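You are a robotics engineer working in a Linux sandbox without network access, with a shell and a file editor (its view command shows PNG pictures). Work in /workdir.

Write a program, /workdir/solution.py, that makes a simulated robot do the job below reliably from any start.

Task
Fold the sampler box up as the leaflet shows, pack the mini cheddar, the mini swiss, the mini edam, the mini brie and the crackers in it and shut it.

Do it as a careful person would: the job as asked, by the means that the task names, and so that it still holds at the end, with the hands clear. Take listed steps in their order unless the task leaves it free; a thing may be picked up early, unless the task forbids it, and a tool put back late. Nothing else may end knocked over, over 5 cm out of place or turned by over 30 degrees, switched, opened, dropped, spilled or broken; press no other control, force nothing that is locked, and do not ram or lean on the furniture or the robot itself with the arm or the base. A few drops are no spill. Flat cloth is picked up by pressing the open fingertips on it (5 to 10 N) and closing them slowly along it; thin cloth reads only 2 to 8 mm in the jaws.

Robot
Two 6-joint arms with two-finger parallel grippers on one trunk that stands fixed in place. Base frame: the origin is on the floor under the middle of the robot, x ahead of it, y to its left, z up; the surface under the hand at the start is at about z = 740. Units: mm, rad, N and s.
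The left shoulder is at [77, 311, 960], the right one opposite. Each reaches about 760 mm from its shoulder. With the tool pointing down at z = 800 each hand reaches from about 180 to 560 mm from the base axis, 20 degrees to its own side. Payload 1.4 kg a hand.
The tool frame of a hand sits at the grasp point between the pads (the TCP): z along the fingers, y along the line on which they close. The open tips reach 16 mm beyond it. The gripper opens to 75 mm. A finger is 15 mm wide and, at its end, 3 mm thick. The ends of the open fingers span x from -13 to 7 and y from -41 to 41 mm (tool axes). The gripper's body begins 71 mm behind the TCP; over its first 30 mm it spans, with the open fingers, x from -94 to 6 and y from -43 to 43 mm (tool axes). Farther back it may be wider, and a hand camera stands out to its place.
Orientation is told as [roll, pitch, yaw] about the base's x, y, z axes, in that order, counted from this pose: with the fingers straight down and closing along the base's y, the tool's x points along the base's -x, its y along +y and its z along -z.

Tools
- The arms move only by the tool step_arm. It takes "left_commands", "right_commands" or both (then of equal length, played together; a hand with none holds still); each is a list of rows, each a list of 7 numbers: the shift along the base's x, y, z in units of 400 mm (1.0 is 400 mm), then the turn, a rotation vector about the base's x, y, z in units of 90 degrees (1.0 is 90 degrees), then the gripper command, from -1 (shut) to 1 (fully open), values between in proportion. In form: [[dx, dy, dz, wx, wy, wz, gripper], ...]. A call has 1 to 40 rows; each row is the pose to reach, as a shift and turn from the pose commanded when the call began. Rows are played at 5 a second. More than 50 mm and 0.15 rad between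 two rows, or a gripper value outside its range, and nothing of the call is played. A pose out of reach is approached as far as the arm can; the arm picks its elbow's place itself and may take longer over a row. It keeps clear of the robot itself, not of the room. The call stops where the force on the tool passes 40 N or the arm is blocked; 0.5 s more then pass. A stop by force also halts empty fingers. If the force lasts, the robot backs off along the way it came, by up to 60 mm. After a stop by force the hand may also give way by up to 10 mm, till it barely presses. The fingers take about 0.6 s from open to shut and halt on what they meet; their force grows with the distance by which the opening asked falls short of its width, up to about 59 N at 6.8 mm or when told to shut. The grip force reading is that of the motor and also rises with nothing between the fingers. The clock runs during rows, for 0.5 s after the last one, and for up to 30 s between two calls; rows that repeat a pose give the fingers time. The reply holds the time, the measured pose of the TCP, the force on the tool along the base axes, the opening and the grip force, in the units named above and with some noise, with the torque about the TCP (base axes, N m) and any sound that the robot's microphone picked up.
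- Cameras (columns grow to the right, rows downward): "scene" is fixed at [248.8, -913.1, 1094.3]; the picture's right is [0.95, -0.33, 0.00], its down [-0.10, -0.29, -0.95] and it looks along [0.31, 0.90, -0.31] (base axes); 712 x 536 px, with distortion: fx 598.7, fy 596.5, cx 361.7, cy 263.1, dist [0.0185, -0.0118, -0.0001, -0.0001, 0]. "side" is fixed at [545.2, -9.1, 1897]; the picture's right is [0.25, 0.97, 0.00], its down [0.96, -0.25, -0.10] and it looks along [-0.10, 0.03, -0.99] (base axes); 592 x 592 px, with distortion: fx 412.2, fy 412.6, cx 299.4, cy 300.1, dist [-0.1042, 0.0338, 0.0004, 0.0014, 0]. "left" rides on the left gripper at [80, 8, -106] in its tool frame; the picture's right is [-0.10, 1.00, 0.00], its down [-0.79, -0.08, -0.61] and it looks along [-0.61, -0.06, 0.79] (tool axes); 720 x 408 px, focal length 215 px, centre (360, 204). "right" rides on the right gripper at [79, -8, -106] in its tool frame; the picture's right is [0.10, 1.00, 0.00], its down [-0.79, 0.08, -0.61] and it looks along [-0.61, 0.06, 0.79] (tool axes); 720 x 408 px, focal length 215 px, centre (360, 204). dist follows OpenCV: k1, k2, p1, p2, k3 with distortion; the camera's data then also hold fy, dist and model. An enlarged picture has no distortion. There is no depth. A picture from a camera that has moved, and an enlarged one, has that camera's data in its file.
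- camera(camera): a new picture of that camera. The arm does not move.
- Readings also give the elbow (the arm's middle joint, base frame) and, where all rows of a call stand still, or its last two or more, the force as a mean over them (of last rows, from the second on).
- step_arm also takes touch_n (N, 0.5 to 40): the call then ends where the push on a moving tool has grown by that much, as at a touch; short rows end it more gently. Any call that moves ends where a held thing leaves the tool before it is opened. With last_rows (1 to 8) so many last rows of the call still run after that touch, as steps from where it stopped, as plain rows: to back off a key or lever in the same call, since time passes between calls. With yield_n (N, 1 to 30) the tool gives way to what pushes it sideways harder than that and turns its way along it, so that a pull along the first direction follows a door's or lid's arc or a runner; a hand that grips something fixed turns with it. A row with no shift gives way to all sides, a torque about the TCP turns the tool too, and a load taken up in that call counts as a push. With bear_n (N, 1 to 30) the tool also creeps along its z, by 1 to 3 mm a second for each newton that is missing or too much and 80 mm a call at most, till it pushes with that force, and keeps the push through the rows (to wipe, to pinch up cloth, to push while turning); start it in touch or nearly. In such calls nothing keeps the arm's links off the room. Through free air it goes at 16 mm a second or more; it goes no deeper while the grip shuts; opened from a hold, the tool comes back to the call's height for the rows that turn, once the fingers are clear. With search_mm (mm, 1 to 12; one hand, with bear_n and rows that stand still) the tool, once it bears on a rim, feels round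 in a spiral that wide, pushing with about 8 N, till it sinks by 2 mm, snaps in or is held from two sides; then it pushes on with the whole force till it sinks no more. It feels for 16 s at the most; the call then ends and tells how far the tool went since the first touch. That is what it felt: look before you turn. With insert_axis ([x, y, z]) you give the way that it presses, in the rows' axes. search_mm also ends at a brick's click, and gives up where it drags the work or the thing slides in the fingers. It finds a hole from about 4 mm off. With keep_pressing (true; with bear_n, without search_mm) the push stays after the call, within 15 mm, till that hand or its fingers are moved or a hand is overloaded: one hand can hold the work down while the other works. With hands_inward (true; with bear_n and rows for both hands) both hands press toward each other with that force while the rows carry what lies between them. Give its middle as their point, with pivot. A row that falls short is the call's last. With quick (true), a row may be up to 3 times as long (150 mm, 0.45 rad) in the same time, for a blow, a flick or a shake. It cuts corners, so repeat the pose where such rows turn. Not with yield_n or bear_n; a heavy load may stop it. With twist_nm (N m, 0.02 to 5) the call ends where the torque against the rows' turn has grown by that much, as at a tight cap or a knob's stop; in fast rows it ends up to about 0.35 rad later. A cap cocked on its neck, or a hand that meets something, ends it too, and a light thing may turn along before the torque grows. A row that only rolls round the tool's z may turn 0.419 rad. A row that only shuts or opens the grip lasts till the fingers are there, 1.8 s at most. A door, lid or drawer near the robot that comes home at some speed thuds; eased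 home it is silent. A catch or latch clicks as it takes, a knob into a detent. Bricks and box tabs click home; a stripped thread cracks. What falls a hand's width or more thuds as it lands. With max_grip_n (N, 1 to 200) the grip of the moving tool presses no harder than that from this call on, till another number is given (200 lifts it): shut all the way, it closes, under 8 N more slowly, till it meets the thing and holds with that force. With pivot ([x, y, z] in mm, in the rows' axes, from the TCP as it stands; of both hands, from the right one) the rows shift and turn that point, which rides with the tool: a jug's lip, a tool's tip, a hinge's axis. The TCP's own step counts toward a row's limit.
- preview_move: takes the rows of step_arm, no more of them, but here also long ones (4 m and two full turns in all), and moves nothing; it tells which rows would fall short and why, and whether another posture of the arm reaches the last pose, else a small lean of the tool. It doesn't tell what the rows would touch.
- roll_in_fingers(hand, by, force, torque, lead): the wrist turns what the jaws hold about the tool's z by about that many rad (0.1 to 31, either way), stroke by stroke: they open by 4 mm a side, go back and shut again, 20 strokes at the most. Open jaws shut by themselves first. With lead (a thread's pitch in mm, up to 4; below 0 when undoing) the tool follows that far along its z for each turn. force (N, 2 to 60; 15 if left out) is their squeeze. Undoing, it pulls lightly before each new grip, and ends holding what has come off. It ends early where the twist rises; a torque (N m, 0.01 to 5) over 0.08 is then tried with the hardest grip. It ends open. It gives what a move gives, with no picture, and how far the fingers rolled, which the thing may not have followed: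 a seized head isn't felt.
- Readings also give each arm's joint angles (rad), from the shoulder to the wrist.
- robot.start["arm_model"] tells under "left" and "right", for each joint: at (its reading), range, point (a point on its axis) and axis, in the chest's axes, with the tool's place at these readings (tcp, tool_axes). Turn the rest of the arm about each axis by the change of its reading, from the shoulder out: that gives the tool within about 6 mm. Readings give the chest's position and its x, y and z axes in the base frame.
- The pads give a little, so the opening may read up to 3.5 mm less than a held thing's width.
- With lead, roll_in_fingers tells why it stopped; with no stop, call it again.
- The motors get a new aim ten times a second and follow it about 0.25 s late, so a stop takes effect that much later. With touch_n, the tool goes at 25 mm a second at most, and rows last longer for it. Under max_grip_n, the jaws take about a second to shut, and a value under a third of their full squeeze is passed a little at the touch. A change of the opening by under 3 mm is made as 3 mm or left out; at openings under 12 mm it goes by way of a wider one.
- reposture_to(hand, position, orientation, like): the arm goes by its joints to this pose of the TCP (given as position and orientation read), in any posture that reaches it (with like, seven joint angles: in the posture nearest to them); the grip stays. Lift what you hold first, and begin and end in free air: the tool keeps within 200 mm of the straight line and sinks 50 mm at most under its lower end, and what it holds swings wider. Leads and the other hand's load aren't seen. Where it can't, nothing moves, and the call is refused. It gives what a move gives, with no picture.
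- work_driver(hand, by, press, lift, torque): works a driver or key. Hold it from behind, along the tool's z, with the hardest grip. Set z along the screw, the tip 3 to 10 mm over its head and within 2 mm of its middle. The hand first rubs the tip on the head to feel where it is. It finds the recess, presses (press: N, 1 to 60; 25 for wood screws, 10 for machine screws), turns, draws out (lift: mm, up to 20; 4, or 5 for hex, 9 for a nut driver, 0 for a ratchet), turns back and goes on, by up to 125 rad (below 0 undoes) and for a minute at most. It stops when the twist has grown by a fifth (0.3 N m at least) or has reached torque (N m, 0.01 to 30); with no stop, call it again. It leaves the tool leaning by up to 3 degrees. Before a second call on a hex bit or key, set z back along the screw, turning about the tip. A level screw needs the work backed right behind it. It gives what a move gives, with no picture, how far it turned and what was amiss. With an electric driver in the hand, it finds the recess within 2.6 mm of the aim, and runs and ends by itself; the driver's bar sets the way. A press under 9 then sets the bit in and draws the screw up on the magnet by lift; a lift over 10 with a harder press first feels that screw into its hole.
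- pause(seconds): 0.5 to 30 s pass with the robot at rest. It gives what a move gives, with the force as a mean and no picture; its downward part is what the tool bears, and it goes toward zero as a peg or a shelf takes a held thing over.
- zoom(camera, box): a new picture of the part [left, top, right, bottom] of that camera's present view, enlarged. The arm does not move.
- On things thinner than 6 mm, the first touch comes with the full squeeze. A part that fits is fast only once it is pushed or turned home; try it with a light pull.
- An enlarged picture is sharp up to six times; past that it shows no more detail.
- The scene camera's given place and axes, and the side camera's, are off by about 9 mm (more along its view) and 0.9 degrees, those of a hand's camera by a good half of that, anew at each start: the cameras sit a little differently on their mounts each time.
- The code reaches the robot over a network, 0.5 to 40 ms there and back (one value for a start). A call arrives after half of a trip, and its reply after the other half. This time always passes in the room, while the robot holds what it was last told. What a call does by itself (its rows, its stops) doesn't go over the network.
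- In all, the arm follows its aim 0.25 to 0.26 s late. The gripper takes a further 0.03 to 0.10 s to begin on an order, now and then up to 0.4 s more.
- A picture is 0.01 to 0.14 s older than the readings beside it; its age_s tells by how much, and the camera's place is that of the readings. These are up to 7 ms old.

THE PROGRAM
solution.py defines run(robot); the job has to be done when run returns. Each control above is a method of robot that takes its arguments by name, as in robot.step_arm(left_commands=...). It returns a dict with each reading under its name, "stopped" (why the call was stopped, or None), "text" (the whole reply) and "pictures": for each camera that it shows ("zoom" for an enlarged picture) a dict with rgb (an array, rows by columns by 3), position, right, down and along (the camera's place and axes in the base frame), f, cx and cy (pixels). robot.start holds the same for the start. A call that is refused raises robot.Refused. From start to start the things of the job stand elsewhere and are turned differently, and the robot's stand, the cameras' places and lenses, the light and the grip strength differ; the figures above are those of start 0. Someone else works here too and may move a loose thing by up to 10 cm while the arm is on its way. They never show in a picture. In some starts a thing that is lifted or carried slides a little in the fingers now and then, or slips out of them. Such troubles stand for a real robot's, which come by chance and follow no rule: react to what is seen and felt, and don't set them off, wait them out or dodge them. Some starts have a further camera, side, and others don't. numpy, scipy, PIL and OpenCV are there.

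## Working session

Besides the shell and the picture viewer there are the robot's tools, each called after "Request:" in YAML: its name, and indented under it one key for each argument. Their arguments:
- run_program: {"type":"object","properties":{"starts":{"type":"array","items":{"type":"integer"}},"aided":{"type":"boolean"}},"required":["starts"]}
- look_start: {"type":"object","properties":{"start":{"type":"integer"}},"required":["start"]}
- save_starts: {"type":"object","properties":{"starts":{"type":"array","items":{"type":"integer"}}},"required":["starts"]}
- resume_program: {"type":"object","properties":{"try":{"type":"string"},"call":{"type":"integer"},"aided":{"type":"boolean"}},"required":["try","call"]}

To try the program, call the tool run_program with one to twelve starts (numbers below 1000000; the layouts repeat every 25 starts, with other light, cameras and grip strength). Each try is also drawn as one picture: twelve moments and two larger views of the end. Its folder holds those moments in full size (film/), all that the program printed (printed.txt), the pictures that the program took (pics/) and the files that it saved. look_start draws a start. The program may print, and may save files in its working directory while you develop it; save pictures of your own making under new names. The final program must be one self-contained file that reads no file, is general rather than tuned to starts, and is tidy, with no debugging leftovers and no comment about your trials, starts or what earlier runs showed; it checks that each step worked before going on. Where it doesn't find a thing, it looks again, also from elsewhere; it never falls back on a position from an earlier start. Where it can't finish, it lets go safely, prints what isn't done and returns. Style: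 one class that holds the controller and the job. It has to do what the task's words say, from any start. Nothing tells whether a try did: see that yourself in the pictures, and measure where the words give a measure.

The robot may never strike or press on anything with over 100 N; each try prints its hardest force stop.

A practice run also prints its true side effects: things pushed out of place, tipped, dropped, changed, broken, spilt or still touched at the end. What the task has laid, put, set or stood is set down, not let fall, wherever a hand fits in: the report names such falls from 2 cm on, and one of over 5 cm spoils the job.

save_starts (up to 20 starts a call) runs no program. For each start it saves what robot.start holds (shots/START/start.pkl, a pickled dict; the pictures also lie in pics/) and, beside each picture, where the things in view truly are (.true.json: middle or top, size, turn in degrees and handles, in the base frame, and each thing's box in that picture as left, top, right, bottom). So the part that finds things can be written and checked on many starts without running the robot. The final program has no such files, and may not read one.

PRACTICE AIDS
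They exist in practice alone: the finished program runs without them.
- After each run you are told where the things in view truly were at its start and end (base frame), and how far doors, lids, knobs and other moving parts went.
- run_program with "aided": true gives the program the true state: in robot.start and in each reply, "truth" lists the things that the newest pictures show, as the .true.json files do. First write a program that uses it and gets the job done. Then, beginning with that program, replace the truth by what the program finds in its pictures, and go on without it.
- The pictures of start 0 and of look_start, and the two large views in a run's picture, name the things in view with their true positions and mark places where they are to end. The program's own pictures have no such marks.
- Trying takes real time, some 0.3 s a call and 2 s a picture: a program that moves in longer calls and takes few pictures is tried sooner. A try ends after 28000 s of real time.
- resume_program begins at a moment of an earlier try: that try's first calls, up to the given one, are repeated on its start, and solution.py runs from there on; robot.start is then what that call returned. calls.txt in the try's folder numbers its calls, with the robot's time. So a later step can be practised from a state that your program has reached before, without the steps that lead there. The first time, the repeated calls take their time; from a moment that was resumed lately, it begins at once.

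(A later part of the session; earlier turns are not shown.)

Request:
run_program:
  starts: [602,604,607,611,612,613,614,615,616,618]

```text
start 602: the program ran to its end; ended at 1917 s after 2508 calls; force stops 0; side effects: none; picture: runs/131_start602/film.png
truly, at the start (base frame, mm): sampler box middle [425.0, 175.0, 741.0], turned 171.0 degrees; mini cheddar middle [343.0, 463.0, 751.0], turned -178.0 degrees; sampler box inside top [425.0, 173.0, 743.0], turned 171.0 degrees; mini swiss middle [614.0, -177.0, 751.0], turned -42.0 degrees; mini edam middle [471.0, 564.0, 751.0], turned -122.0 degrees; mini brie middle [696.0, 445.0, 751.0], turned -143.0 degrees; crackers middle [382.0, -305.0, 751.0], turned 34.0 degrees; sampler box right back ear middle [283.0, 69.0, 741.0], turned to 0.0 degrees (shut 90.0, open 0.0); sampler box right front ear middle [324.0, 321.0, 741.0], turned to -0.0 degrees (shut 90.0, open 0.0); sampler box right lid wing middle [272.0, -58.0, 741.0], turned to 0.0 degrees (shut 90.0, open 0.0); sampler box inner wall middle [455.0, 360.0, 741.0], turned to -0.0 degrees (shut 90.0, open 0.0); sampler box wall top middle [451.0, 331.0, 741.0], turned to -0.0 degrees (shut 90.0, open 0.0); sampler box front wall middle [446.0, 302.0, 741.0], turned to -0.0 degrees (shut 90.0, open 0.0); sampler box back wall middle [404.0, 48.0, 741.0], turned to -0.0 degrees (shut 90.0, open 0.0); sampler box lid middle [384.0, -73.0, 741.0], turned to 0.0 degrees (shut 90.0, open 0.0); sampler box right side middle [303.0, 195.0, 741.0], turned to 0.0 degrees (shut 90.0, open 0.0)
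truly, at the end (base frame, mm): sampler box middle [391.0, 20.0, 741.0], turned -180.0 degrees; mini cheddar middle [398.0, 22.0, 754.0], turned 179.0 degrees; sampler box inside top [391.0, 18.0, 743.0], turned -180.0 degrees; mini swiss middle [431.0, -31.0, 754.0], turned -2.0 degrees; mini edam middle [348.0, 68.0, 754.0], turned 179.0 degrees; mini brie middle [430.0, 65.0, 754.0], turned 1.0 degrees; crackers middle [353.0, -32.0, 754.0], turned 0.0 degrees; sampler box wall top middle [390.0, 119.0, 795.0], turned to 79.8 degrees (shut 90.0, open 0.0); sampler box right front ear middle [323.0, 118.0, 768.0], turned to 89.6 degrees (shut 90.0, open 0.0); sampler box front wall middle [390.0, 122.0, 768.0], turned to 89.6 degrees (shut 90.0, open 0.0); sampler box inner wall middle [390.0, 115.0, 770.0], turned to 99.3 degrees (shut 90.0, open 0.0); sampler box lid flap middle [390.0, 111.0, 766.0], turned to 88.6 degrees (shut 90.0, open 0.0); sampler box right back ear middle [324.0, -79.0, 768.0], turned to 89.8 degrees (shut 90.0, open 0.0); sampler box back wall middle [392.0, -81.0, 768.0], turned to 90.3 degrees (shut 90.0, open 0.0); sampler box left back ear middle [459.0, -78.0, 768.0], turned to 89.8 degrees (shut 90.0, open 0.0); sampler box right side middle [294.0, 19.0, 768.0], turned to 89.4 degrees (shut 90.0, open 0.0)
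truly, parts that move: sampler box right back ear turns from 90 (shut) to 0 (open) degrees: 0 at the start, -52.9 to 163.5 on the way, 89.8 at the end; sampler box right front ear turns from 90 (shut) to 0 (open) degrees: -0 at the start, -49.7 to 172 on the way, 89.6 at the end; sampler box right lid wing turns from 90 (shut) to 0 (open) degrees: 0 at the start, 0 to 172 on the way, 94.6 at the end; sampler box inner wall turns from 90 (shut) to 0 (open) degrees: -0 at the start, -0.1 to 109.3 on the way, 99.3 at the end; sampler box wall top turns from 90 (shut) to 0 (open) degrees: -0 at the start, -0.4 to 99.1 on the way, 79.8 at the end; sampler box front wall turns from 90 (shut) to 0 (open) degrees: -0 at the start, -0.1 to 93.6 on the way, 89.6 at the end; sampler box back wall turns from 90 (shut) to 0 (open) degrees: -0 at the start, -0.5 to 90.5 on the way, 90.3 at the end; sampler box lid turns from 90 (shut) to 0 (open) degrees: 0 at the start, -2.3 to 91.7 on the way, 91.7 at the end

start 604: the program ran to its end; ended at 2084 s after 2517 calls; force stops 0; side effects: none; picture: runs/131_start604/film.png
truly, at the start (base frame, mm): sampler box middle [392.0, 36.0, 741.0], turned 165.0 degrees; mini cheddar middle [291.0, 276.0, 751.0], turned 15.0 degrees; sampler box inside top [392.0, 35.0, 743.0], turned 165.0 degrees; mini swiss middle [380.0, -432.0, 751.0], turned 154.0 degrees; mini edam middle [574.0, 333.0, 751.0], turned -131.0 degrees; mini brie middle [375.0, 422.0, 751.0], turned -151.0 degrees; crackers middle [361.0, -566.0, 751.0], turned 76.0 degrees; sampler box right front ear middle [306.0, 191.0, 741.0], turned to -0.0 degrees (shut 90.0, open 0.0); sampler box right side middle [273.0, 68.0, 741.0], turned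 to 0.0 degrees (shut 90.0, open 0.0); sampler box front wall middle [425.0, 160.0, 741.0], turned to -0.0 degrees (shut 90.0, open 0.0); sampler box wall top middle [432.0, 189.0, 741.0], turned to -0.0 degrees (shut 90.0, open 0.0); sampler box lid flap middle [298.0, -321.0, 741.0], turned to 0.0 degrees (shut 90.0, open 0.0); sampler box inner wall middle [440.0, 218.0, 741.0], turned to -0.0 degrees (shut 90.0, open 0.0); sampler box right back ear middle [240.0, -56.0, 741.0], turned to 0.0 degrees (shut 90.0, open 0.0); sampler box back wall middle [359.0, -88.0, 741.0], turned to -0.0 degrees (shut 90.0, open 0.0); sampler box left front ear middle [543.0, 128.0, 741.0], turned to -0.0 degrees (shut 90.0, open 0.0)
truly, at the end (base frame, mm): sampler box middle [399.0, 56.0, 741.0], turned -174.0 degrees; mini cheddar middle [407.0, 52.0, 754.0], turned 5.0 degrees; sampler box inside top [399.0, 54.0, 743.0], turned -174.0 degrees; mini swiss middle [433.0, 101.0, 754.0], turned 5.0 degrees; mini edam middle [352.0, 95.0, 754.0], turned -175.0 degrees; mini brie middle [444.0, 4.0, 754.0], turned 3.0 degrees; crackers middle [360.0, -4.0, 754.0], turned -173.0 degrees; sampler box wall top middle [389.0, 154.0, 795.0], turned to 80.9 degrees (shut 90.0, open 0.0); sampler box right front ear middle [322.0, 147.0, 768.0], turned to 89.6 degrees (shut 90.0, open 0.0); sampler box front wall middle [389.0, 157.0, 768.0], turned to 89.5 degrees (shut 90.0, open 0.0); sampler box inner wall middle [389.0, 150.0, 769.0], turned to 98.2 degrees (shut 90.0, open 0.0); sampler box lid flap middle [390.0, 146.0, 766.0], turned to 87.2 degrees (shut 90.0, open 0.0); sampler box right back ear middle [341.0, -49.0, 768.0], turned to 89.6 degrees (shut 90.0, open 0.0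); sampler box right side middle [302.0, 46.0, 768.0], turned to 89.5 degrees (shut 90.0, open 0.0); sampler box right lid wing middle [307.0, 44.0, 770.0], turned to 88.1 degrees (shut 90.0, open 0.0); sampler box lid middle [399.0, 50.0, 791.0], turned to 92.9 degrees (shut 90.0, open 0.0)
truly, parts that move: sampler box right front ear turns from 90 (shut) to 0 (open) degrees: -0 at the start, -46.9 to 172 on the way, 89.6 at the end; sampler box right side turns from 90 (shut) to 0 (open) degrees: 0 at the start, 0 to 152.4 on the way, 89.5 at the end; sampler box front wall turns from 90 (shut) to 0 (open) degrees: -0 at the start, -0.1 to 91.4 on the way, 89.5 at the end; sampler box wall top turns from 90 (shut) to 0 (open) degrees: -0 at the start, -0.1 to 103.5 on the way, 80.9 at the end; sampler box lid flap turns from 90 (shut) to 0 (open) degrees: 0 at the start, 0 to 112.4 on the way, 87.2 at the end; sampler box inner wall turns from 90 (shut) to 0 (open) degrees: -0 at the start, -0.1 to 110.3 on the way, 98.2 at the end; sampler box right back ear turns from 90 (shut) to 0 (open) degrees: 0 at the start, -49.9 to 168.6 on the way, 89.6 at the end; sampler box back wall turns from 90 (shut) to 0 (open) degrees: -0 at the start, -0.1 to 90.5 on the way, 89.1 at the end

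start 607: the program ran to its end; ended at 1808 s after 2244 calls; force stops 0; side effects: none; picture: runs/131_start607/film.png
truly, at the start (base frame, mm): sampler box middle [474.0, 11.0, 741.0], turned 174.0 degrees; mini cheddar middle [610.0, 429.0, 751.0], turned -100.0 degrees; sampler box inside top [474.0, 9.0, 743.0], turned 174.0 degrees; mini swiss middle [479.0, -457.0, 751.0], turned 2.0 degrees; mini edam middle [393.0, 354.0, 751.0], turned 70.0 degrees; mini brie middle [656.0, 258.0, 751.0], turned -13.0 degrees; crackers middle [312.0, -428.0, 751.0], turned -160.0 degrees; sampler box lid flap middle [434.0, -357.0, 741.0], turned to 0.0 degrees (shut 90.0, open 0.0); sampler box right lid wing middle [334.0, -230.0, 741.0], turned to 0.0 degrees (shut 90.0, open 0.0); sampler box lid middle [447.0, -239.0, 741.0], turned to 0.0 degrees (shut 90.0, open 0.0); sampler box left lid wing middle [559.0, -255.0, 741.0], turned to 0.0 degrees (shut 90.0, open 0.0); sampler box right back ear middle [338.0, -103.0, 741.0], turned to 0.0 degrees (shut 90.0, open 0.0); sampler box inner wall middle [494.0, 197.0, 741.0], turned to 0.0 degrees (shut 90.0, open 0.0); sampler box right front ear middle [365.0, 151.0, 741.0], turned to -0.0 degrees (shut 90.0, open 0.0)
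truly, at the end (base frame, mm): sampler box middle [393.0, 19.0, 741.0], turned -179.0 degrees; mini cheddar middle [400.0, 18.0, 754.0], turned -180.0 degrees; sampler box inside top [393.0, 17.0, 743.0], turned -179.0 degrees; mini swiss middle [431.0, 65.0, 754.0], turned 0.0 degrees; mini edam middle [348.0, 64.0, 754.0], turned 176.0 degrees; mini brie middle [432.0, -31.0, 754.0], turned 0.0 degrees; crackers middle [352.0, -34.0, 754.0], turned -178.0 degrees; sampler box wall top middle [392.0, 117.0, 795.0], turned to 79.8 degrees (shut 90.0, open 0.0); sampler box right front ear middle [324.0, 117.0, 768.0], turned to 89.6 degrees (shut 90.0, open 0.0); sampler box front wall middle [392.0, 121.0, 768.0], turned to 89.6 degrees (shut 90.0, open 0.0); sampler box inner wall middle [392.0, 114.0, 770.0], turned to 99.3 degrees (shut 90.0, open 0.0); sampler box lid flap middle [392.0, 110.0, 766.0], turned to 87.7 degrees (shut 90.0, open 0.0); sampler box right back ear middle [326.0, -80.0, 768.0], turned to 89.6 degrees (shut 90.0, open 0.0); sampler box back wall middle [394.0, -83.0, 768.0], turned to 89.5 degrees (shut 90.0, open 0.0); sampler box left back ear middle [461.0, -79.0, 768.0], turned to 89.6 degrees (shut 90.0, open 0.0); sampler box right side middle [296.0, 18.0, 768.0], turned to 89.5 degrees (shut 90.0, open 0.0)
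truly, parts that move: sampler box lid flap turns from 90 (shut) to 0 (open) degrees: 0 at the start, 0 to 113.2 on the way, 87.7 at the end; sampler box right lid wing turns from 90 (shut) to 0 (open) degrees: 0 at the start, 0 to 171.8 on the way, 88.1 at the end; sampler box lid turns from 90 (shut) to 0 (open) degrees: 0 at the start, -1.9 to 92.4 on the way, 92.4 at the end; sampler box left lid wing turns from 90 (shut) to 0 (open) degrees: 0 at the start, 0 to 172 on the way, 96.2 at the end; sampler box right back ear turns from 90 (shut) to 0 (open) degrees: 0 at the start, -74.7 to 172 on the way, 89.6 at the end; sampler box inner wall turns from 90 (shut) to 0 (open) degrees: 0 at the start, 0 to 110.8 on the way, 99.3 at the end; sampler box right front ear turns from 90 (shut) to 0 (open) degrees: -0 at the start, -74.7 to 172 on the way, 89.6 at the end; sampler box wall top turns from 90 (shut) to 0 (open) degrees: -0 at the start, -0.5 to 97.8 on the way, 79.8 at the end

start 611: the program ran to its end; ended at 2069 s after 2603 calls; force stops 1, the hardest at 40 N; side effects: none; picture: runs/131_start611/film.png
truly, at the start (base frame, mm): sampler box middle [418.0, 6.0, 741.0], turned -168.0 degrees; mini cheddar middle [612.0, 175.0, 751.0], turned -37.0 degrees; sampler box inside top [418.0, 4.0, 743.0], turned -168.0 degrees; mini swiss middle [495.0, -439.0, 751.0], turned -144.0 degrees; mini edam middle [639.0, 376.0, 751.0], turned 49.0 degrees; mini brie middle [384.0, 341.0, 751.0], turned 163.0 degrees; crackers middle [702.0, -331.0, 751.0], turned 104.0 degrees; sampler box inner wall middle [378.0, 189.0, 741.0], turned to 0.0 degrees (shut 90.0, open 0.0); sampler box wall top middle [384.0, 160.0, 741.0],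 turned to -0.0 degrees (shut 90.0, open 0.0); sampler box front wall middle [390.0, 131.0, 741.0], turned to -0.0 degrees (shut 90.0, open 0.0); sampler box right front ear middle [270.0, 104.0, 741.0], turned to -0.0 degrees (shut 90.0, open 0.0); sampler box left front ear middle [511.0, 157.0, 741.0], turned to -0.0 degrees (shut 90.0, open 0.0); sampler box right side middle [298.0, -21.0, 741.0], turned to 0.0 degrees (shut 90.0, open 0.0); sampler box right lid wing middle [362.0, -268.0, 741.0], turned to 0.0 degrees (shut 90.0, open 0.0); sampler box left side middle [538.0, 32.0, 741.0], turned to 0.0 degrees (shut 90.0, open 0.0); sampler box lid flap middle [497.0, -356.0, 741.0], turned to 0.0 degrees (shut 90.0, open 0.0)
truly, at the end (base frame, mm): sampler box middle [407.0, 18.0, 741.0], turned 180.0 degrees; mini cheddar middle [412.0, 17.0, 754.0], turned 0.0 degrees; sampler box inside top [407.0, 16.0, 743.0], turned 180.0 degrees; mini swiss middle [367.0, 62.0, 754.0], turned -177.0 degrees; mini edam middle [445.0, -30.0, 754.0], turned 0.0 degrees; mini brie middle [449.0, 64.0, 754.0], turned -1.0 degrees; crackers middle [366.0, -30.0, 754.0], turned -179.0 degrees; sampler box wall top middle [407.0, 116.0, 795.0], turned to 80.7 degrees (shut 90.0, open 0.0); sampler box right front ear middle [340.0, 116.0, 768.0], turned to 89.6 degrees (shut 90.0, open 0.0); sampler box front wall middle [407.0, 120.0, 768.0], turned to 89.5 degrees (shut 90.0, open 0.0); sampler box inner wall middle [407.0, 113.0, 770.0], turned to 98.4 degrees (shut 90.0, open 0.0); sampler box lid flap middle [407.0, 108.0, 766.0], turned to 85.6 degrees (shut 90.0, open 0.0); sampler box right back ear middle [339.0, -80.0, 768.0], turned to 89.5 degrees (shut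 90.0, open 0.0); sampler box back wall middle [406.0, -85.0, 768.0], turned to 87.8 degrees (shut 90.0, open 0.0); sampler box left back ear middle [474.0, -81.0, 768.0], turned to 89.5 degrees (shut 90.0, open 0.0); sampler box right side middle [310.0, 18.0, 768.0], turned to 89.9 degrees (shut 90.0, open 0.0)
truly, parts that move: sampler box inner wall turns from 90 (shut) to 0 (open) degrees: 0 at the start, -0.1 to 111.1 on the way, 98.4 at the end; sampler box wall top turns from 90 (shut) to 0 (open) degrees: -0 at the start, -0.4 to 104.4 on the way, 80.7 at the end; sampler box front wall turns from 90 (shut) to 0 (open) degrees: -0 at the start, -0.1 to 90.6 on the way, 89.5 at the end; sampler box right front ear turns from 90 (shut) to 0 (open) degrees: -0 at the start, -73.9 to 172 on the way, 89.6 at the end; sampler box left front ear turns from 90 (shut) to 0 (open) degrees: -0 at the start, -67.5 to 172 on the way, 89.6 at the end; sampler box right side turns from 90 (shut) to 0 (open) degrees: 0 at the start, 0 to 159.6 on the way, 89.9 at the end; sampler box right lid wing turns from 90 (shut) to 0 (open) degrees: 0 at the start, 0 to 172 on the way, 98.3 at the end; sampler box left side turns from 90 (shut) to 0 (open) degrees: 0 at the start, 0 to 156.8 on the way, 89.8 at the end

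start 612: the program ran to its end; ended at 2189 s after 2575 calls; force stops 0; side effects: none; picture: runs/131_start612/film.png
truly, at the start (base frame, mm): sampler box middle [369.0, 131.0, 741.0], turned -165.0 degrees; mini cheddar middle [345.0, 432.0, 751.0], turned -4.0 degrees; sampler box inside top [369.0, 129.0, 743.0], turned -165.0 degrees; mini swiss middle [311.0, -275.0, 751.0], turned -152.0 degrees; mini edam middle [326.0, 520.0, 751.0], turned 56.0 degrees; mini brie middle [459.0, 601.0, 751.0], turned 132.0 degrees; crackers middle [448.0, -350.0, 751.0], turned 170.0 degrees; sampler box inner wall middle [319.0, 311.0, 741.0], turned to 0.0 degrees (shut 90.0, open 0.0); sampler box wall top middle [327.0, 283.0, 741.0], turned to -0.0 degrees (shut 90.0, open 0.0); sampler box front wall middle [335.0, 254.0, 741.0], turned to -0.0 degrees (shut 90.0, open 0.0); sampler box left front ear middle [454.0, 286.0, 741.0], turned to -0.0 degrees (shut 90.0, open 0.0); sampler box right front ear middle [217.0, 221.0, 741.0], turned to -0.0 degrees (shut 90.0, open 0.0); sampler box lid flap middle [467.0, -226.0, 741.0], turned to 0.0 degrees (shut 90.0, open 0.0); sampler box right lid wing middle [328.0, -145.0, 741.0], turned to 0.0 degrees (shut 90.0, open 0.0); sampler box left side middle [488.0, 163.0, 741.0], turned to 0.0 degrees (shut 90.0, open 0.0); sampler box right side middle [250.0, 98.0, 741.0], turned to 0.0 degrees (shut 90.0, open 0.0)
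truly, at the end (base frame, mm): sampler box middle [393.0, 21.0, 741.0], turned -179.0 degrees; mini cheddar middle [402.0, 22.0, 754.0], turned 1.0 degrees; sampler box inside top [393.0, 19.0, 743.0], turned -179.0 degrees; mini swiss middle [351.0, -31.0, 754.0], turned -179.0 degrees; mini edam middle [434.0, -28.0, 754.0], turned 0.0 degrees; mini brie middle [436.0, 70.0, 754.0], turned 0.0 degrees; crackers middle [352.0, 66.0, 754.0], turned -179.0 degrees; sampler box wall top middle [391.0, 120.0, 795.0], turned to 79.9 degrees (shut 90.0, open 0.0); sampler box right front ear middle [324.0, 118.0, 768.0], turned to 89.6 degrees (shut 90.0, open 0.0); sampler box front wall middle [391.0, 123.0, 768.0], turned to 89.6 degrees (shut 90.0, open 0.0); sampler box inner wall middle [391.0, 116.0, 770.0], turned to 99.2 degrees (shut 90.0, open 0.0); sampler box lid flap middle [391.0, 112.0, 766.0], turned to 88.3 degrees (shut 90.0, open 0.0); sampler box right back ear middle [327.0, -78.0, 768.0], turned to 89.6 degrees (shut 90.0, open 0.0); sampler box back wall middle [394.0, -80.0, 768.0], turned to 90.0 degrees (shut 90.0, open 0.0); sampler box left back ear middle [462.0, -76.0, 768.0], turned to 89.6 degrees (shut 90.0, open 0.0); sampler box right side middle [296.0, 20.0, 768.0], turned to 89.4 degrees (shut 90.0, open 0.0)
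truly, parts that move: sampler box inner wall turns from 90 (shut) to 0 (open) degrees: 0 at the start, 0 to 109.5 on the way, 99.2 at the end; sampler box wall top turns from 90 (shut) to 0 (open) degrees: -0 at the start, -0.3 to 96.6 on the way, 79.9 at the end; sampler box front wall turns from 90 (shut) to 0 (open) degrees: -0 at the start, -0.1 to 93.7 on the way, 89.6 at the end; sampler box left front ear turns from 90 (shut) to 0 (open) degrees: -0 at the start, -57.7 to 172 on the way, 89.6 at the end; sampler box right front ear turns from 90 (shut) to 0 (open) degrees: -0 at the start, -56.2 to 172 on the way, 89.6 at the end; sampler box lid flap turns from 90 (shut) to 0 (open) degrees: 0 at the start, 0 to 112.7 on the way, 88.3 at the end; sampler box right lid wing turns from 90 (shut) to 0 (open) degrees: 0 at the start, 0 to 172 on the way, 88.4 at the end; sampler box left side turns from 90 (shut) to 0 (open) degrees: 0 at the start, 0 to 156 on the way, 89.5 at the end

start 613: the program ran to its end; ended at 1935 s after 2471 calls; force stops 1, the hardest at 54 N; side effects: none; picture: runs/131_start613/film.png
truly, at the start (base frame, mm): sampler box middle [457.0, 6.0, 741.0], turned 156.0 degrees; mini cheddar middle [539.0, 316.0, 751.0], turned 102.0 degrees; sampler box inside top [456.0, 5.0, 743.0], turned 156.0 degrees; mini swiss middle [415.0, -426.0, 751.0], turned -148.0 degrees; mini edam middle [431.0, 365.0, 751.0], turned -24.0 degrees; mini brie middle [730.0, 206.0, 751.0], turned -147.0 degrees; crackers middle [515.0, -585.0, 751.0], turned 32.0 degrees; sampler box lid flap middle [304.0, -330.0, 741.0], turned to 0.0 degrees (shut 90.0, open 0.0); sampler box left lid wing middle [454.0, -272.0,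 741.0], turned to 0.0 degrees (shut 90.0, open 0.0); sampler box lid middle [353.0, -222.0, 741.0], turned to 0.0 degrees (shut 90.0, open 0.0); sampler box right front ear middle [398.0, 173.0, 741.0], turned to -0.0 degrees (shut 90.0, open 0.0); sampler box right lid wing middle [249.0, -179.0, 741.0], turned to 0.0 degrees (shut 90.0, open 0.0)
truly, at the end (base frame, mm): sampler box middle [406.0, 19.0, 741.0], turned 179.0 degrees; mini cheddar middle [414.0, 19.0, 754.0], turned 179.0 degrees; sampler box inside top [405.0, 18.0, 743.0], turned 179.0 degrees; mini swiss middle [446.0, 68.0, 754.0], turned -2.0 degrees; mini edam middle [365.0, 67.0, 754.0], turned 177.0 degrees; mini brie middle [448.0, -34.0, 754.0], turned 1.0 degrees; crackers middle [361.0, -28.0, 754.0], turned -1.0 degrees; sampler box wall top middle [408.0, 118.0, 795.0], turned to 80.6 degrees (shut 90.0, open 0.0); sampler box right front ear middle [340.0, 119.0, 768.0], turned to 89.6 degrees (shut 90.0, open 0.0); sampler box front wall middle [408.0, 121.0, 768.0], turned to 89.5 degrees (shut 90.0, open 0.0); sampler box inner wall middle [408.0, 114.0, 770.0], turned to 98.5 degrees (shut 90.0, open 0.0); sampler box lid flap middle [408.0, 111.0, 766.0], turned to 88.6 degrees (shut 90.0, open 0.0); sampler box right back ear middle [336.0, -77.0, 768.0], turned to 89.8 degrees (shut 90.0, open 0.0); sampler box left front ear middle [475.0, 116.0, 768.0], turned to 89.6 degrees (shut 90.0, open 0.0); sampler box back wall middle [403.0, -82.0, 768.0], turned to 90.3 degrees (shut 90.0, open 0.0); sampler box left back ear middle [471.0, -81.0, 768.0], turned to 89.8 degrees (shut 90.0, open 0.0)
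truly, parts that move: sampler box lid flap turns from 90 (shut) to 0 (open) degrees: 0 at the start, 0 to 116.9 on the way, 88.6 at the end; sampler box left lid wing turns from 90 (shut) to 0 (open) degrees: 0 at the start, 0 to 172 on the way, 96.7 at the end; sampler box lid turns from 90 (shut) to 0 (open) degrees: 0 at the start, -1.7 to 91.7 on the way, 91.7 at the end; sampler box right front ear turns from 90 (shut) to 0 (open) degrees: -0 at the start, -51 to 172 on the way, 89.6 at the end; sampler box right lid wing turns from 90 (shut) to 0 (open) degrees: 0 at the start, 0 to 172 on the way, 88.1 at the end; sampler box inner wall turns from 90 (shut) to 0 (open) degrees: 0 at the start, -0.1 to 108.5 on the way, 98.5 at the end; sampler box right side turns from 90 (shut) to 0 (open) degrees: 0 at the start, 0 to 153.8 on the way, 89.4 at the end; sampler box wall top turns from 90 (shut) to 0 (open) degrees: -0 at the start, -0.6 to 103 on the way, 80.6 at the end

start 614: the program ran to its end; ended at 1823 s after 2261 calls; force stops 0; side effects: none; picture: runs/131_start614/film.png
truly, at the start (base frame, mm): sampler box middle [462.0, -8.0, 741.0], turned 165.0 degrees; mini cheddar middle [487.0, 313.0, 751.0], turned -31.0 degrees; sampler box inside top [461.0, -10.0, 743.0], turned 165.0 degrees; mini swiss middle [360.0, -484.0, 751.0], turned 29.0 degrees; mini edam middle [682.0, 220.0, 751.0], turned 51.0 degrees; mini brie middle [621.0, 350.0, 751.0], turned -131.0 degrees; crackers middle [605.0, -541.0, 751.0], turned 144.0 degrees; sampler box right lid wing middle [286.0, -225.0, 741.0], turned to 0.0 degrees (shut 90.0, open 0.0); sampler box right back ear middle [309.0, -99.0, 741.0], turned to 0.0 degrees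 (shut 90.0, open 0.0); sampler box lid middle [396.0, -251.0, 741.0], turned to 0.0 degrees (shut 90.0, open 0.0); sampler box back wall middle [428.0, -132.0, 741.0], turned to -0.0 degrees (shut 90.0, open 0.0); sampler box right side middle [343.0, 24.0, 741.0], turned to 0.0 degrees (shut 90.0, open 0.0); sampler box lid flap middle [364.0, -365.0, 741.0], turned to 0.0 degrees (shut 90.0, open 0.0); sampler box left lid wing middle [504.0, -284.0, 741.0], turned to 0.0 degrees (shut 90.0, open 0.0); sampler box left back ear middle [547.0, -164.0, 741.0], turned to 0.0 degrees (shut 90.0, open 0.0); sampler box left side middle [581.0, -41.0, 741.0], turned to 0.0 degrees (shut 90.0, open 0.0)
truly, at the end (base frame, mm): sampler box middle [393.0, 20.0, 741.0], turned -179.0 degrees; mini cheddar middle [405.0, 18.0, 754.0], turned -180.0 degrees; sampler box inside top [393.0, 18.0, 743.0], turned -179.0 degrees; mini swiss middle [434.0, 68.0, 754.0], turned 0.0 degrees; mini edam middle [434.0, -29.0, 754.0], turned 2.0 degrees; mini brie middle [348.0, 69.0, 754.0], turned 179.0 degrees; crackers middle [349.0, -34.0, 754.0], turned -179.0 degrees; sampler box wall top middle [392.0, 118.0, 795.0], turned to 80.2 degrees (shut 90.0, open 0.0); sampler box right front ear middle [324.0, 117.0, 768.0], turned to 89.6 degrees (shut 90.0, open 0.0); sampler box front wall middle [392.0, 122.0, 768.0], turned to 89.6 degrees (shut 90.0, open 0.0); sampler box inner wall middle [392.0, 115.0, 770.0], turned to 98.9 degrees (shut 90.0, open 0.0); sampler box lid flap middle [392.0, 110.0, 766.0], turned to 85.6 degrees (shut 90.0, open 0.0); sampler box right back ear middle [327.0, -79.0, 768.0], turned to 89.5 degrees (shut 90.0, open 0.0); sampler box back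 wall middle [394.0, -83.0, 768.0], turned to 87.8 degrees (shut 90.0, open 0.0); sampler box left back ear middle [462.0, -78.0, 768.0], turned to 89.5 degrees (shut 90.0, open 0.0)
truly, parts that move: sampler box right lid wing turns from 90 (shut) to 0 (open) degrees: 0 at the start, 0 to 172 on the way, 93.5 at the end; sampler box right back ear turns from 90 (shut) to 0 (open) degrees: 0 at the start, -76.9 to 172 on the way, 89.5 at the end; sampler box lid turns from 90 (shut) to 0 (open) degrees: 0 at the start, -2.9 to 94.2 on the way, 94.2 at the end; sampler box back wall turns from 90 (shut) to 0 (open) degrees: -0 at the start, -0.5 to 90.5 on the way, 87.8 at the end; sampler box right side turns from 90 (shut) to 0 (open) degrees: 0 at the start, 0 to 160.6 on the way, 89.8 at the end; sampler box lid flap turns from 90 (shut) to 0 (open) degrees: 0 at the start, 0 to 113.6 on the way, 85.6 at the end; sampler box left lid wing turns from 90 (shut) to 0 (open) degrees: 0 at the start, 0 to 172 on the way, 100.1 at the end; sampler box left back ear turns from 90 (shut) to 0 (open) degrees: 0 at the start, -73.2 to 158.6 on the way, 89.5 at the end

start 615: the program ran to its end; ended at 2232 s after 2767 calls; force stops 0; side effects: none; picture: runs/131_start615/film.png
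truly, at the start (base frame, mm): sampler box middle [321.0, 64.0, 741.0], turned 156.0 degrees; mini cheddar middle [277.0, 318.0, 751.0], turned 115.0 degrees; sampler box inside top [320.0, 63.0, 743.0], turned 156.0 degrees; mini swiss middle [452.0, -368.0, 751.0], turned 2.0 degrees; mini edam middle [355.0, 513.0, 751.0], turned 156.0 degrees; mini brie middle [603.0, 252.0, 751.0], turned 96.0 degrees; crackers middle [265.0, -492.0, 751.0], turned 69.0 degrees; sampler box left lid wing middle [321.0, -214.0, 741.0], turned to 0.0 degrees (shut 90.0, open 0.0); sampler box lid flap middle [172.0, -274.0, 741.0], turned to 0.0 degrees (shut 90.0, open 0.0); sampler box right front ear middle [260.0, 231.0, 741.0], turned to -0.0 degrees (shut 90.0, open 0.0); sampler box inner wall middle [396.0, 236.0, 741.0], turned to -0.0 degrees (shut 90.0, open 0.0); sampler box lid middle [219.0, -166.0, 741.0], turned to -0.0 degrees (shut 90.0, open 0.0); sampler box wall top middle [385.0, 209.0, 741.0], turned to -0.0 degrees (shut 90.0, open 0.0); tasting sign middle [324.0, -860.0, 781.0], turned -90.0 degrees; sampler box front wall middle [373.0, 182.0, 741.0], turned to -0.0 degrees (shut 90.0, open 0.0); sampler box left back ear middle [382.0, -102.0, 741.0], turned to 0.0 degrees (shut 90.0, open 0.0)
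truly, at the end (base frame, mm): sampler box middle [420.0, 12.0, 741.0], turned 168.0 degrees; mini cheddar middle [430.0, 11.0, 754.0], turned 168.0 degrees; sampler box inside top [420.0, 10.0, 743.0], turned 168.0 degrees; mini swiss middle [467.0, 48.0, 754.0], turned -13.0 degrees; mini edam middle [386.0, 67.0, 754.0], turned 166.0 degrees; mini brie middle [451.0, -45.0, 754.0], turned -11.0 degrees; crackers middle [369.0, -28.0, 754.0], turned -11.0 degrees; sampler box right front ear middle [374.0, 122.0, 768.0], turned to 89.6 degrees (shut 90.0, open 0.0); sampler box wall top middle [440.0, 109.0, 795.0], turned to 80.2 degrees (shut 90.0, open 0.0); sampler box front wall middle [440.0, 112.0, 768.0], turned to 89.6 degrees (shut 90.0, open 0.0); sampler box inner wall middle [439.0, 105.0, 770.0], turned to 99.0 degrees (shut 90.0, open 0.0); sampler box lid flap middle [438.0, 101.0, 766.0], turned to 88.6 degrees (shut 90.0, open 0.0); sampler box back wall middle [400.0, -87.0, 768.0], turned to 90.2 degrees (shut 90.0, open 0.0); sampler box right back ear middle [334.0, -71.0, 768.0], turned to 89.8 degrees (shut 90.0, open 0.0); sampler box left back ear middle [466.0, -98.0, 768.0], turned to 89.8 degrees (shut 90.0, open 0.0); sampler box right side middle [325.0, 31.0, 768.0], turned to 89.4 degrees (shut 90.0, open 0.0)
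truly, parts that move: sampler box left lid wing turns from 90 (shut) to 0 (open) degrees: 0 at the start, 0 to 172 on the way, 98.3 at the end; sampler box lid flap turns from 90 (shut) to 0 (open) degrees: 0 at the start, 0 to 116.5 on the way, 88.6 at the end; sampler box right front ear turns from 90 (shut) to 0 (open) degrees: -0 at the start, -51 to 172 on the way, 89.6 at the end; sampler box inner wall turns from 90 (shut) to 0 (open) degrees: -0 at the start, -0.6 to 109.5 on the way, 99 at the end; sampler box lid turns from 90 (shut) to 0 (open) degrees: -0 at the start, -1.9 to 91.7 on the way, 91.7 at the end; sampler box wall top turns from 90 (shut) to 0 (open) degrees: -0 at the start, -0 to 105.4 on the way, 80.2 at the end; sampler box front wall turns from 90 (shut) to 0 (open) degrees: -0 at the start, -1.2 to 92.5 on the way, 89.6 at the end; sampler box left back ear turns from 90 (shut) to 0 (open) degrees: 0 at the start, -45.7 to 164.8 on the way, 89.8 at the end

start 616: the program ran to its end; ended at 2028 s after 2587 calls; force stops 1, the hardest at 43 N; side effects: none; picture: runs/131_start616/film.png
truly, at the start (base frame, mm): sampler box middle [472.0, 34.0, 741.0], turned 167.0 degrees; mini cheddar middle [367.0, 348.0, 751.0], turned 68.0 degrees; sampler box inside top [471.0, 33.0, 743.0], turned 167.0 degrees; mini swiss middle [590.0, -463.0, 751.0], turned -112.0 degrees; mini edam middle [758.0, 275.0, 751.0], turned 6.0 degrees; mini brie middle [585.0, 476.0, 751.0], turned -5.0 degrees; crackers middle [715.0, -23.0, 751.0], turned 75.0 degrees; sampler box right back ear middle [323.0, -61.0, 741.0], turned to 0.0 degrees (shut 90.0, open 0.0); sampler box right side middle [352.0, 63.0, 741.0],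 turned to 0.0 degrees (shut 90.0, open 0.0); sampler box right lid wing middle [303.0, -187.0, 741.0], turned to 0.0 degrees (shut 90.0, open 0.0); sampler box back wall middle [442.0, -90.0, 741.0], turned to -0.0 degrees (shut 90.0, open 0.0); sampler box lid middle [414.0, -210.0, 741.0], turned to 0.0 degrees (shut 90.0, open 0.0); sampler box right front ear middle [381.0, 187.0, 741.0], turned to -0.0 degrees (shut 90.0, open 0.0); sampler box lid flap middle [386.0, -325.0, 741.0], turned to 0.0 degrees (shut 90.0, open 0.0); sampler box left back ear middle [562.0, -118.0, 741.0], turned to 0.0 degrees (shut 90.0, open 0.0); sampler box front wall middle [501.0, 159.0, 741.0], turned to -0.0 degrees (shut 90.0, open 0.0)
truly, at the end (base frame, mm): sampler box middle [396.0, 21.0, 741.0], turned -179.0 degrees; mini cheddar middle [405.0, 21.0, 754.0], turned 1.0 degrees; sampler box inside top [396.0, 19.0, 743.0], turned -179.0 degrees; mini swiss middle [352.0, 64.0, 765.0], turned -177.0 degrees; mini edam middle [428.0, 68.0, 754.0], turned -2.0 degrees; mini brie middle [443.0, -31.0, 754.0], turned 1.0 degrees; crackers middle [352.0, -30.0, 754.0], turned 1.0 degrees; sampler box wall top middle [394.0, 119.0, 795.0], turned to 79.7 degrees (shut 90.0, open 0.0); sampler box right front ear middle [326.0, 118.0, 768.0], turned to 89.6 degrees (shut 90.0, open 0.0); sampler box front wall middle [394.0, 123.0, 768.0], turned to 89.6 degrees (shut 90.0, open 0.0); sampler box inner wall middle [394.0, 115.0, 770.0], turned to 99.4 degrees (shut 90.0, open 0.0); sampler box lid flap middle [394.0, 112.0, 766.0], turned to 88.6 degrees (shut 90.0, open 0.0); sampler box right back ear middle [330.0, -79.0, 768.0], turned to 89.8 degrees (shut 90.0, open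 0.0); sampler box back wall middle [398.0, -81.0, 768.0], turned to 90.3 degrees (shut 90.0, open 0.0); sampler box right side middle [299.0, 19.0, 768.0], turned to 89.4 degrees (shut 90.0, open 0.0); sampler box right lid wing middle [305.0, 17.0, 770.0], turned to 94.4 degrees (shut 90.0, open 0.0)
truly, parts that move: sampler box right back ear turns from 90 (shut) to 0 (open) degrees: 0 at the start, -37.6 to 172 on the way, 89.8 at the end; sampler box right side turns from 90 (shut) to 0 (open) degrees: 0 at the start, 0 to 149.5 on the way, 89.4 at the end; sampler box right lid wing turns from 90 (shut) to 0 (open) degrees: 0 at the start, 0 to 172 on the way, 94.4 at the end; sampler box back wall turns from 90 (shut) to 0 (open) degrees: -0 at the start, -0.1 to 90.5 on the way, 90.3 at the end; sampler box lid turns from 90 (shut) to 0 (open) degrees: 0 at the start, -1.6 to 91.7 on the way, 91.7 at the end; sampler box right front ear turns from 90 (shut) to 0 (open) degrees: -0 at the start, -37.7 to 172 on the way, 89.6 at the end; sampler box lid flap turns from 90 (shut) to 0 (open) degrees: 0 at the start, 0 to 114 on the way, 88.6 at the end; sampler box left back ear turns from 90 (shut) to 0 (open) degrees: 0 at the start, -39.7 to 167 on the way, 89.8 at the end

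start 618: the program ran to its end; ended at 1850 s after 2388 calls; force stops 0; side effects: none; picture: runs/131_start618/film.png
truly, at the start (base frame, mm): sampler box middle [457.0, 105.0, 741.0], turned 176.0 degrees; mini cheddar middle [676.0, 394.0, 751.0], turned 152.0 degrees; sampler box inside top [457.0, 104.0, 743.0], turned 176.0 degrees; mini swiss middle [365.0, -425.0, 751.0], turned 167.0 degrees; mini edam middle [548.0, 463.0, 751.0], turned -150.0 degrees; mini brie middle [418.0, 430.0, 751.0], turned -96.0 degrees; crackers middle [545.0, -354.0, 751.0], turned -103.0 degrees; sampler box lid flap middle [428.0, -263.0, 741.0], turned to 0.0 degrees (shut 90.0, open 0.0); sampler box right front ear middle [344.0, 242.0, 741.0], turned to -0.0 degrees (shut 90.0, open 0.0); sampler box right lid wing middle [324.0, -140.0, 741.0], turned to 0.0 degrees (shut 90.0, open 0.0); sampler box lid middle [437.0, -145.0, 741.0], turned to 0.0 degrees (shut 90.0, open 0.0); sampler box inner wall middle [471.0, 292.0, 741.0], turned to 0.0 degrees (shut 90.0, open 0.0); sampler box left lid wing middle [550.0, -158.0, 741.0], turned to 0.0 degrees (shut 90.0, open 0.0); sampler box wall top middle [469.0, 263.0, 741.0], turned to -0.0 degrees (shut 90.0, open 0.0); toothpick pot middle [340.0, -850.0, 772.0], turned -90.0 degrees; sampler box front wall middle [467.0, 233.0, 741.0], turned to -0.0 degrees (shut 90.0, open 0.0)
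truly, at the end (base frame, mm): sampler box middle [387.0, 62.0, 741.0], turned 174.0 degrees; mini cheddar middle [394.0, 60.0, 754.0], turned 174.0 degrees; sampler box inside top [387.0, 60.0, 743.0], turned 174.0 degrees; mini swiss middle [433.0, 105.0, 754.0], turned -6.0 degrees; mini edam middle [346.0, 112.0, 754.0], turned 173.0 degrees; mini brie middle [427.0, 3.0, 754.0], turned -5.0 degrees; crackers middle [338.0, 13.0, 754.0], turned -5.0 degrees; sampler box right front ear middle [330.0, 167.0, 768.0], turned to 89.6 degrees (shut 90.0, open 0.0); sampler box wall top middle [397.0, 160.0, 795.0], turned to 79.2 degrees (shut 90.0, open 0.0); sampler box front wall middle [398.0, 163.0, 768.0], turned to 89.6 degrees (shut 90.0, open 0.0); sampler box inner wall middle [397.0, 156.0, 770.0], turned to 99.9 degrees (shut 90.0, open 0.0); sampler box lid flap middle [397.0, 152.0, 768.0], turned to 86.2 degrees (shut 90.0, open 0.0); sampler box right side middle [291.0, 72.0, 768.0], turned to 89.6 degrees (shut 90.0, open 0.0); sampler box right lid wing middle [294.0, 68.0, 771.0], turned to 88.0 degrees (shut 90.0, open 0.0); sampler box lid middle [386.0, 55.0, 792.0], turned to 93.7 degrees (shut 90.0, open 0.0); sampler box back wall middle [376.0, -40.0, 768.0], turned to 87.7 degrees (shut 90.0, open 0.0)
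truly, parts that move: sampler box lid flap turns from 90 (shut) to 0 (open) degrees: 0 at the start, 0 to 122.1 on the way, 86.2 at the end; sampler box right front ear turns from 90 (shut) to 0 (open) degrees: -0 at the start, -38.8 to 166.4 on the way, 89.6 at the end; sampler box right lid wing turns from 90 (shut) to 0 (open) degrees: 0 at the start, 0 to 172 on the way, 88 at the end; sampler box lid turns from 90 (shut) to 0 (open) degrees: 0 at the start, -2.1 to 93.7 on the way, 93.7 at the end; sampler box inner wall turns from 90 (shut) to 0 (open) degrees: 0 at the start, -0.1 to 108.8 on the way, 99.9 at the end; sampler box left lid wing turns from 90 (shut) to 0 (open) degrees: 0 at the start, 0 to 172 on the way, 98.4 at the end; sampler box wall top turns from 90 (shut) to 0 (open) degrees: -0 at the start, -0.6 to 87.2 on the way, 79.2 at the end; sampler box front wall turns from 90 (shut) to 0 (open) degrees: -0 at the start, -0.1 to 94.6 on the way, 89.6 at the end
```

```bash
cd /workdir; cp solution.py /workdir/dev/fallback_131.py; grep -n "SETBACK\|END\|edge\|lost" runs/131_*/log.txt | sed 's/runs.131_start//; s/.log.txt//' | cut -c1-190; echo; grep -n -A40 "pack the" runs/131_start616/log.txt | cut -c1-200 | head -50
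```

```text
602:74:   SETBACK 2005 row 2 (right): held thing left tool pack/carry/set_down/travel/play [fix r [-3  2  0]] 42.0/46.5/0.9 42.0/46.2/6.6 [1999 STOP row 2 (right): held thing left tool]
602:85:   SETBACK 2227 row 3 (left): held thing left tool pack/carry/set_down/travel/play [settle 4] 44.0/56.2/0.0 44.0/48.8/6.0 [2221 STOP row 3 (left): held thing left tool]
602:91:   SETBACK 2318 row 1 (left): held thing left tool pack/carry/set_down/travel/play 36.0/48.5/0.1 36.0/40.0/3.3 [2312 STOP row 1 (left): held thing left tool]
604:72:   SETBACK 1907 row 7 (left): held thing left tool pack/carry/set_down/travel/play 42.0/54.1/0.1 42.0/46.2/6.2 [1901 STOP row 7 (left): held thing left tool]
604:78:   SETBACK 1988 row 5 (right): held thing left tool pack/relocate/carry/set_down/travel/play [fix r [-2  5  0]] 42.0/54.4/0.1 42.0/46.2/5.7 [1982 STOP row 5 (right): held thing left t
604:85:   SETBACK 2066 swiss has slipped pack/carry/set_down 42.0/58.8/1.3 42.0/55.1/2.1
604:94:   SETBACK 2264 row 26 (left): held thing left tool pack/carry/set_down/travel/play 36.0/49.3/0.0 36.0/39.8/7.0 [2258 STOP row 26 (left): held thing left tool]
604:98:   SETBACK 2303 row 2 (left): held thing left tool pack/carry/follow/follow/play 36.0/47.9/0.0 36.0/39.8/5.3 [2297 STOP row 2 (left): held thing left tool]
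607:32:   SETBACK 851 edam has moved bring_box/set_aside/relocate/carry/arrive/confirm/confirm
607:82:   SETBACK 2046 row 2 (left): held thing left tool pack/carry/set_down/travel/play 36.0/46.2/0.0 36.0/39.8/5.7 [2040 STOP row 2 (left): held thing left tool]
611:18:   SETBACK 508 row 2 (left): 40 N  fold/settle/follow/follow/play [settle 9] [508 STOP row 2 (left): 40 N ]
612:15:   SETBACK 368 swiss has moved bring_box/set_aside/relocate/carry/arrive/confirm/confirm
613:22:   SETBACK 499 row 2 (right): 54 N  fold_ear/begin/approach/approach/settle/follow/follow/play [499 STOP row 2 (right): 54 N ] [settle 14]
613:77:   SETBACK 1944 row 1 (left): held thing left tool pack/carry/set_down/travel/play 42.0/51.2/0.1 42.0/46.2/5.6 [1938 STOP row 1 (left): held thing left tool]
613:91:   SETBACK 2221 box has moved pack/carry/set_down/confirm/confirm 44.0/57.1/0.1 44.0/48.1/5.3
615:61:   SETBACK 1685 held off its way fold/follow/follow [settle 4]
615:84:   SETBACK 2241 crackers has moved pack/carry/arrive/confirm/confirm
615:90:   SETBACK 2334 row 2 (left): held thing left tool pack/carry/follow/follow/play [fix l [-4 -3 -0]] 42.0/53.6/0.1 42.0/46.3/6.4 [2328 STOP row 2 (left): held thing left tool]
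615:97:   SETBACK 2457 held off its way pack/carry/approach/approach [settle 14]
615:103:   SETBACK 2542 row 8 (left): held thing left tool pack/carry/set_down/travel/play [fix l [-2  3  0]] 36.0/48.1/0.0 36.0/40.0/5.0 [2536 STOP row 8 (left): held thing left tool]
616:4:   SETBACK 109 row 7 (left): 43 N  lift/follow/follow/play nip:26 [101 STOP row 7 (left): blocked ] nip:16 [107 STOP row 6 (left): blocked ] [109 STOP row 7 (left): 43 N ]

73:@2125 t=1665 pack the crackers 4.4 l5.0 pla=[418_194___1],gri=[1_0_0] | l1.8 pla=[359_-30___6],gri=[1_0_0]
74-   -> [settle 6] 45.2/45.4/0.0 43.1/42.5/0.0 44.2/44.3/0.1 42.1/41.8/1.0 43.5/43.6/0.1 41.4/41.0/3.9
75-@2187 t=1710 fetch the edam 2.9 l3.5 goa=[534_286___0],han=[_55_180]
76-   ->
77-     goods: edam off 11
78:@2214 t=1739 pack the edam 3.7 l4.3 pla=[535_275___0],gri=[_1_33_14] | l1.3 pla=[441__67___6],gri=[_1_33_14]
79-   -> [settle 5] 42.0/54.0/0.0 42.0/46.1/5.8
80-     goods: edam off 7
81-@2264 t=1777 fetch the swiss 4.0 r2.0 goa=[_511_-433___-2],han=[_12_180]
82-   -> [fix r [0 4 0]]
83:@2291 t=1803 pack the swiss 4.2 r3.2 pla=[_511_-433___-2],gri=[_-1___0_-14] | r1.3 pla=[359__66___3],gri=[_-1___0_-14]
84-   -> [fix r [1 4 0]] 42.0/54.0/0.1 42.0/46.4/6.2
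85:@2341 t=1847 pack the brie 3.7 l3.8 pla=[590_480___0],gri=[__1__33_-14] | l1.3 pla=[441_-29___6],gri=[__1__33_-14]
86-   -> [fix l [6 0 0]] 44.0/56.2/0.2 44.0/48.2/5.4
87:@2389 t=1888 pack the cheddar 4.3 l4.1 pla=[410_417___2],gri=[-1_12__0] | l1.9 pla=[411__19___3],gri=[-1_12__0]
88-   -> 36.0/49.0/0.2 36.0/40.0/4.7
89-@2437 t=1927 shut the lid 3.5 r1.2 alo=62,fli=-1,ske=0,lea=45,pit=20 | l3.2 til=38,spi=315,ske=0 | l1.1 alo=-50,fli=1,pit=0,lea=36 | r4.6 til=38,spi=180,ske=0
90-   -> back=91 lid=87 flap=52 w+=78 w-=68
91-end t=2028 calls=2587 cpu=194 mb=353
```

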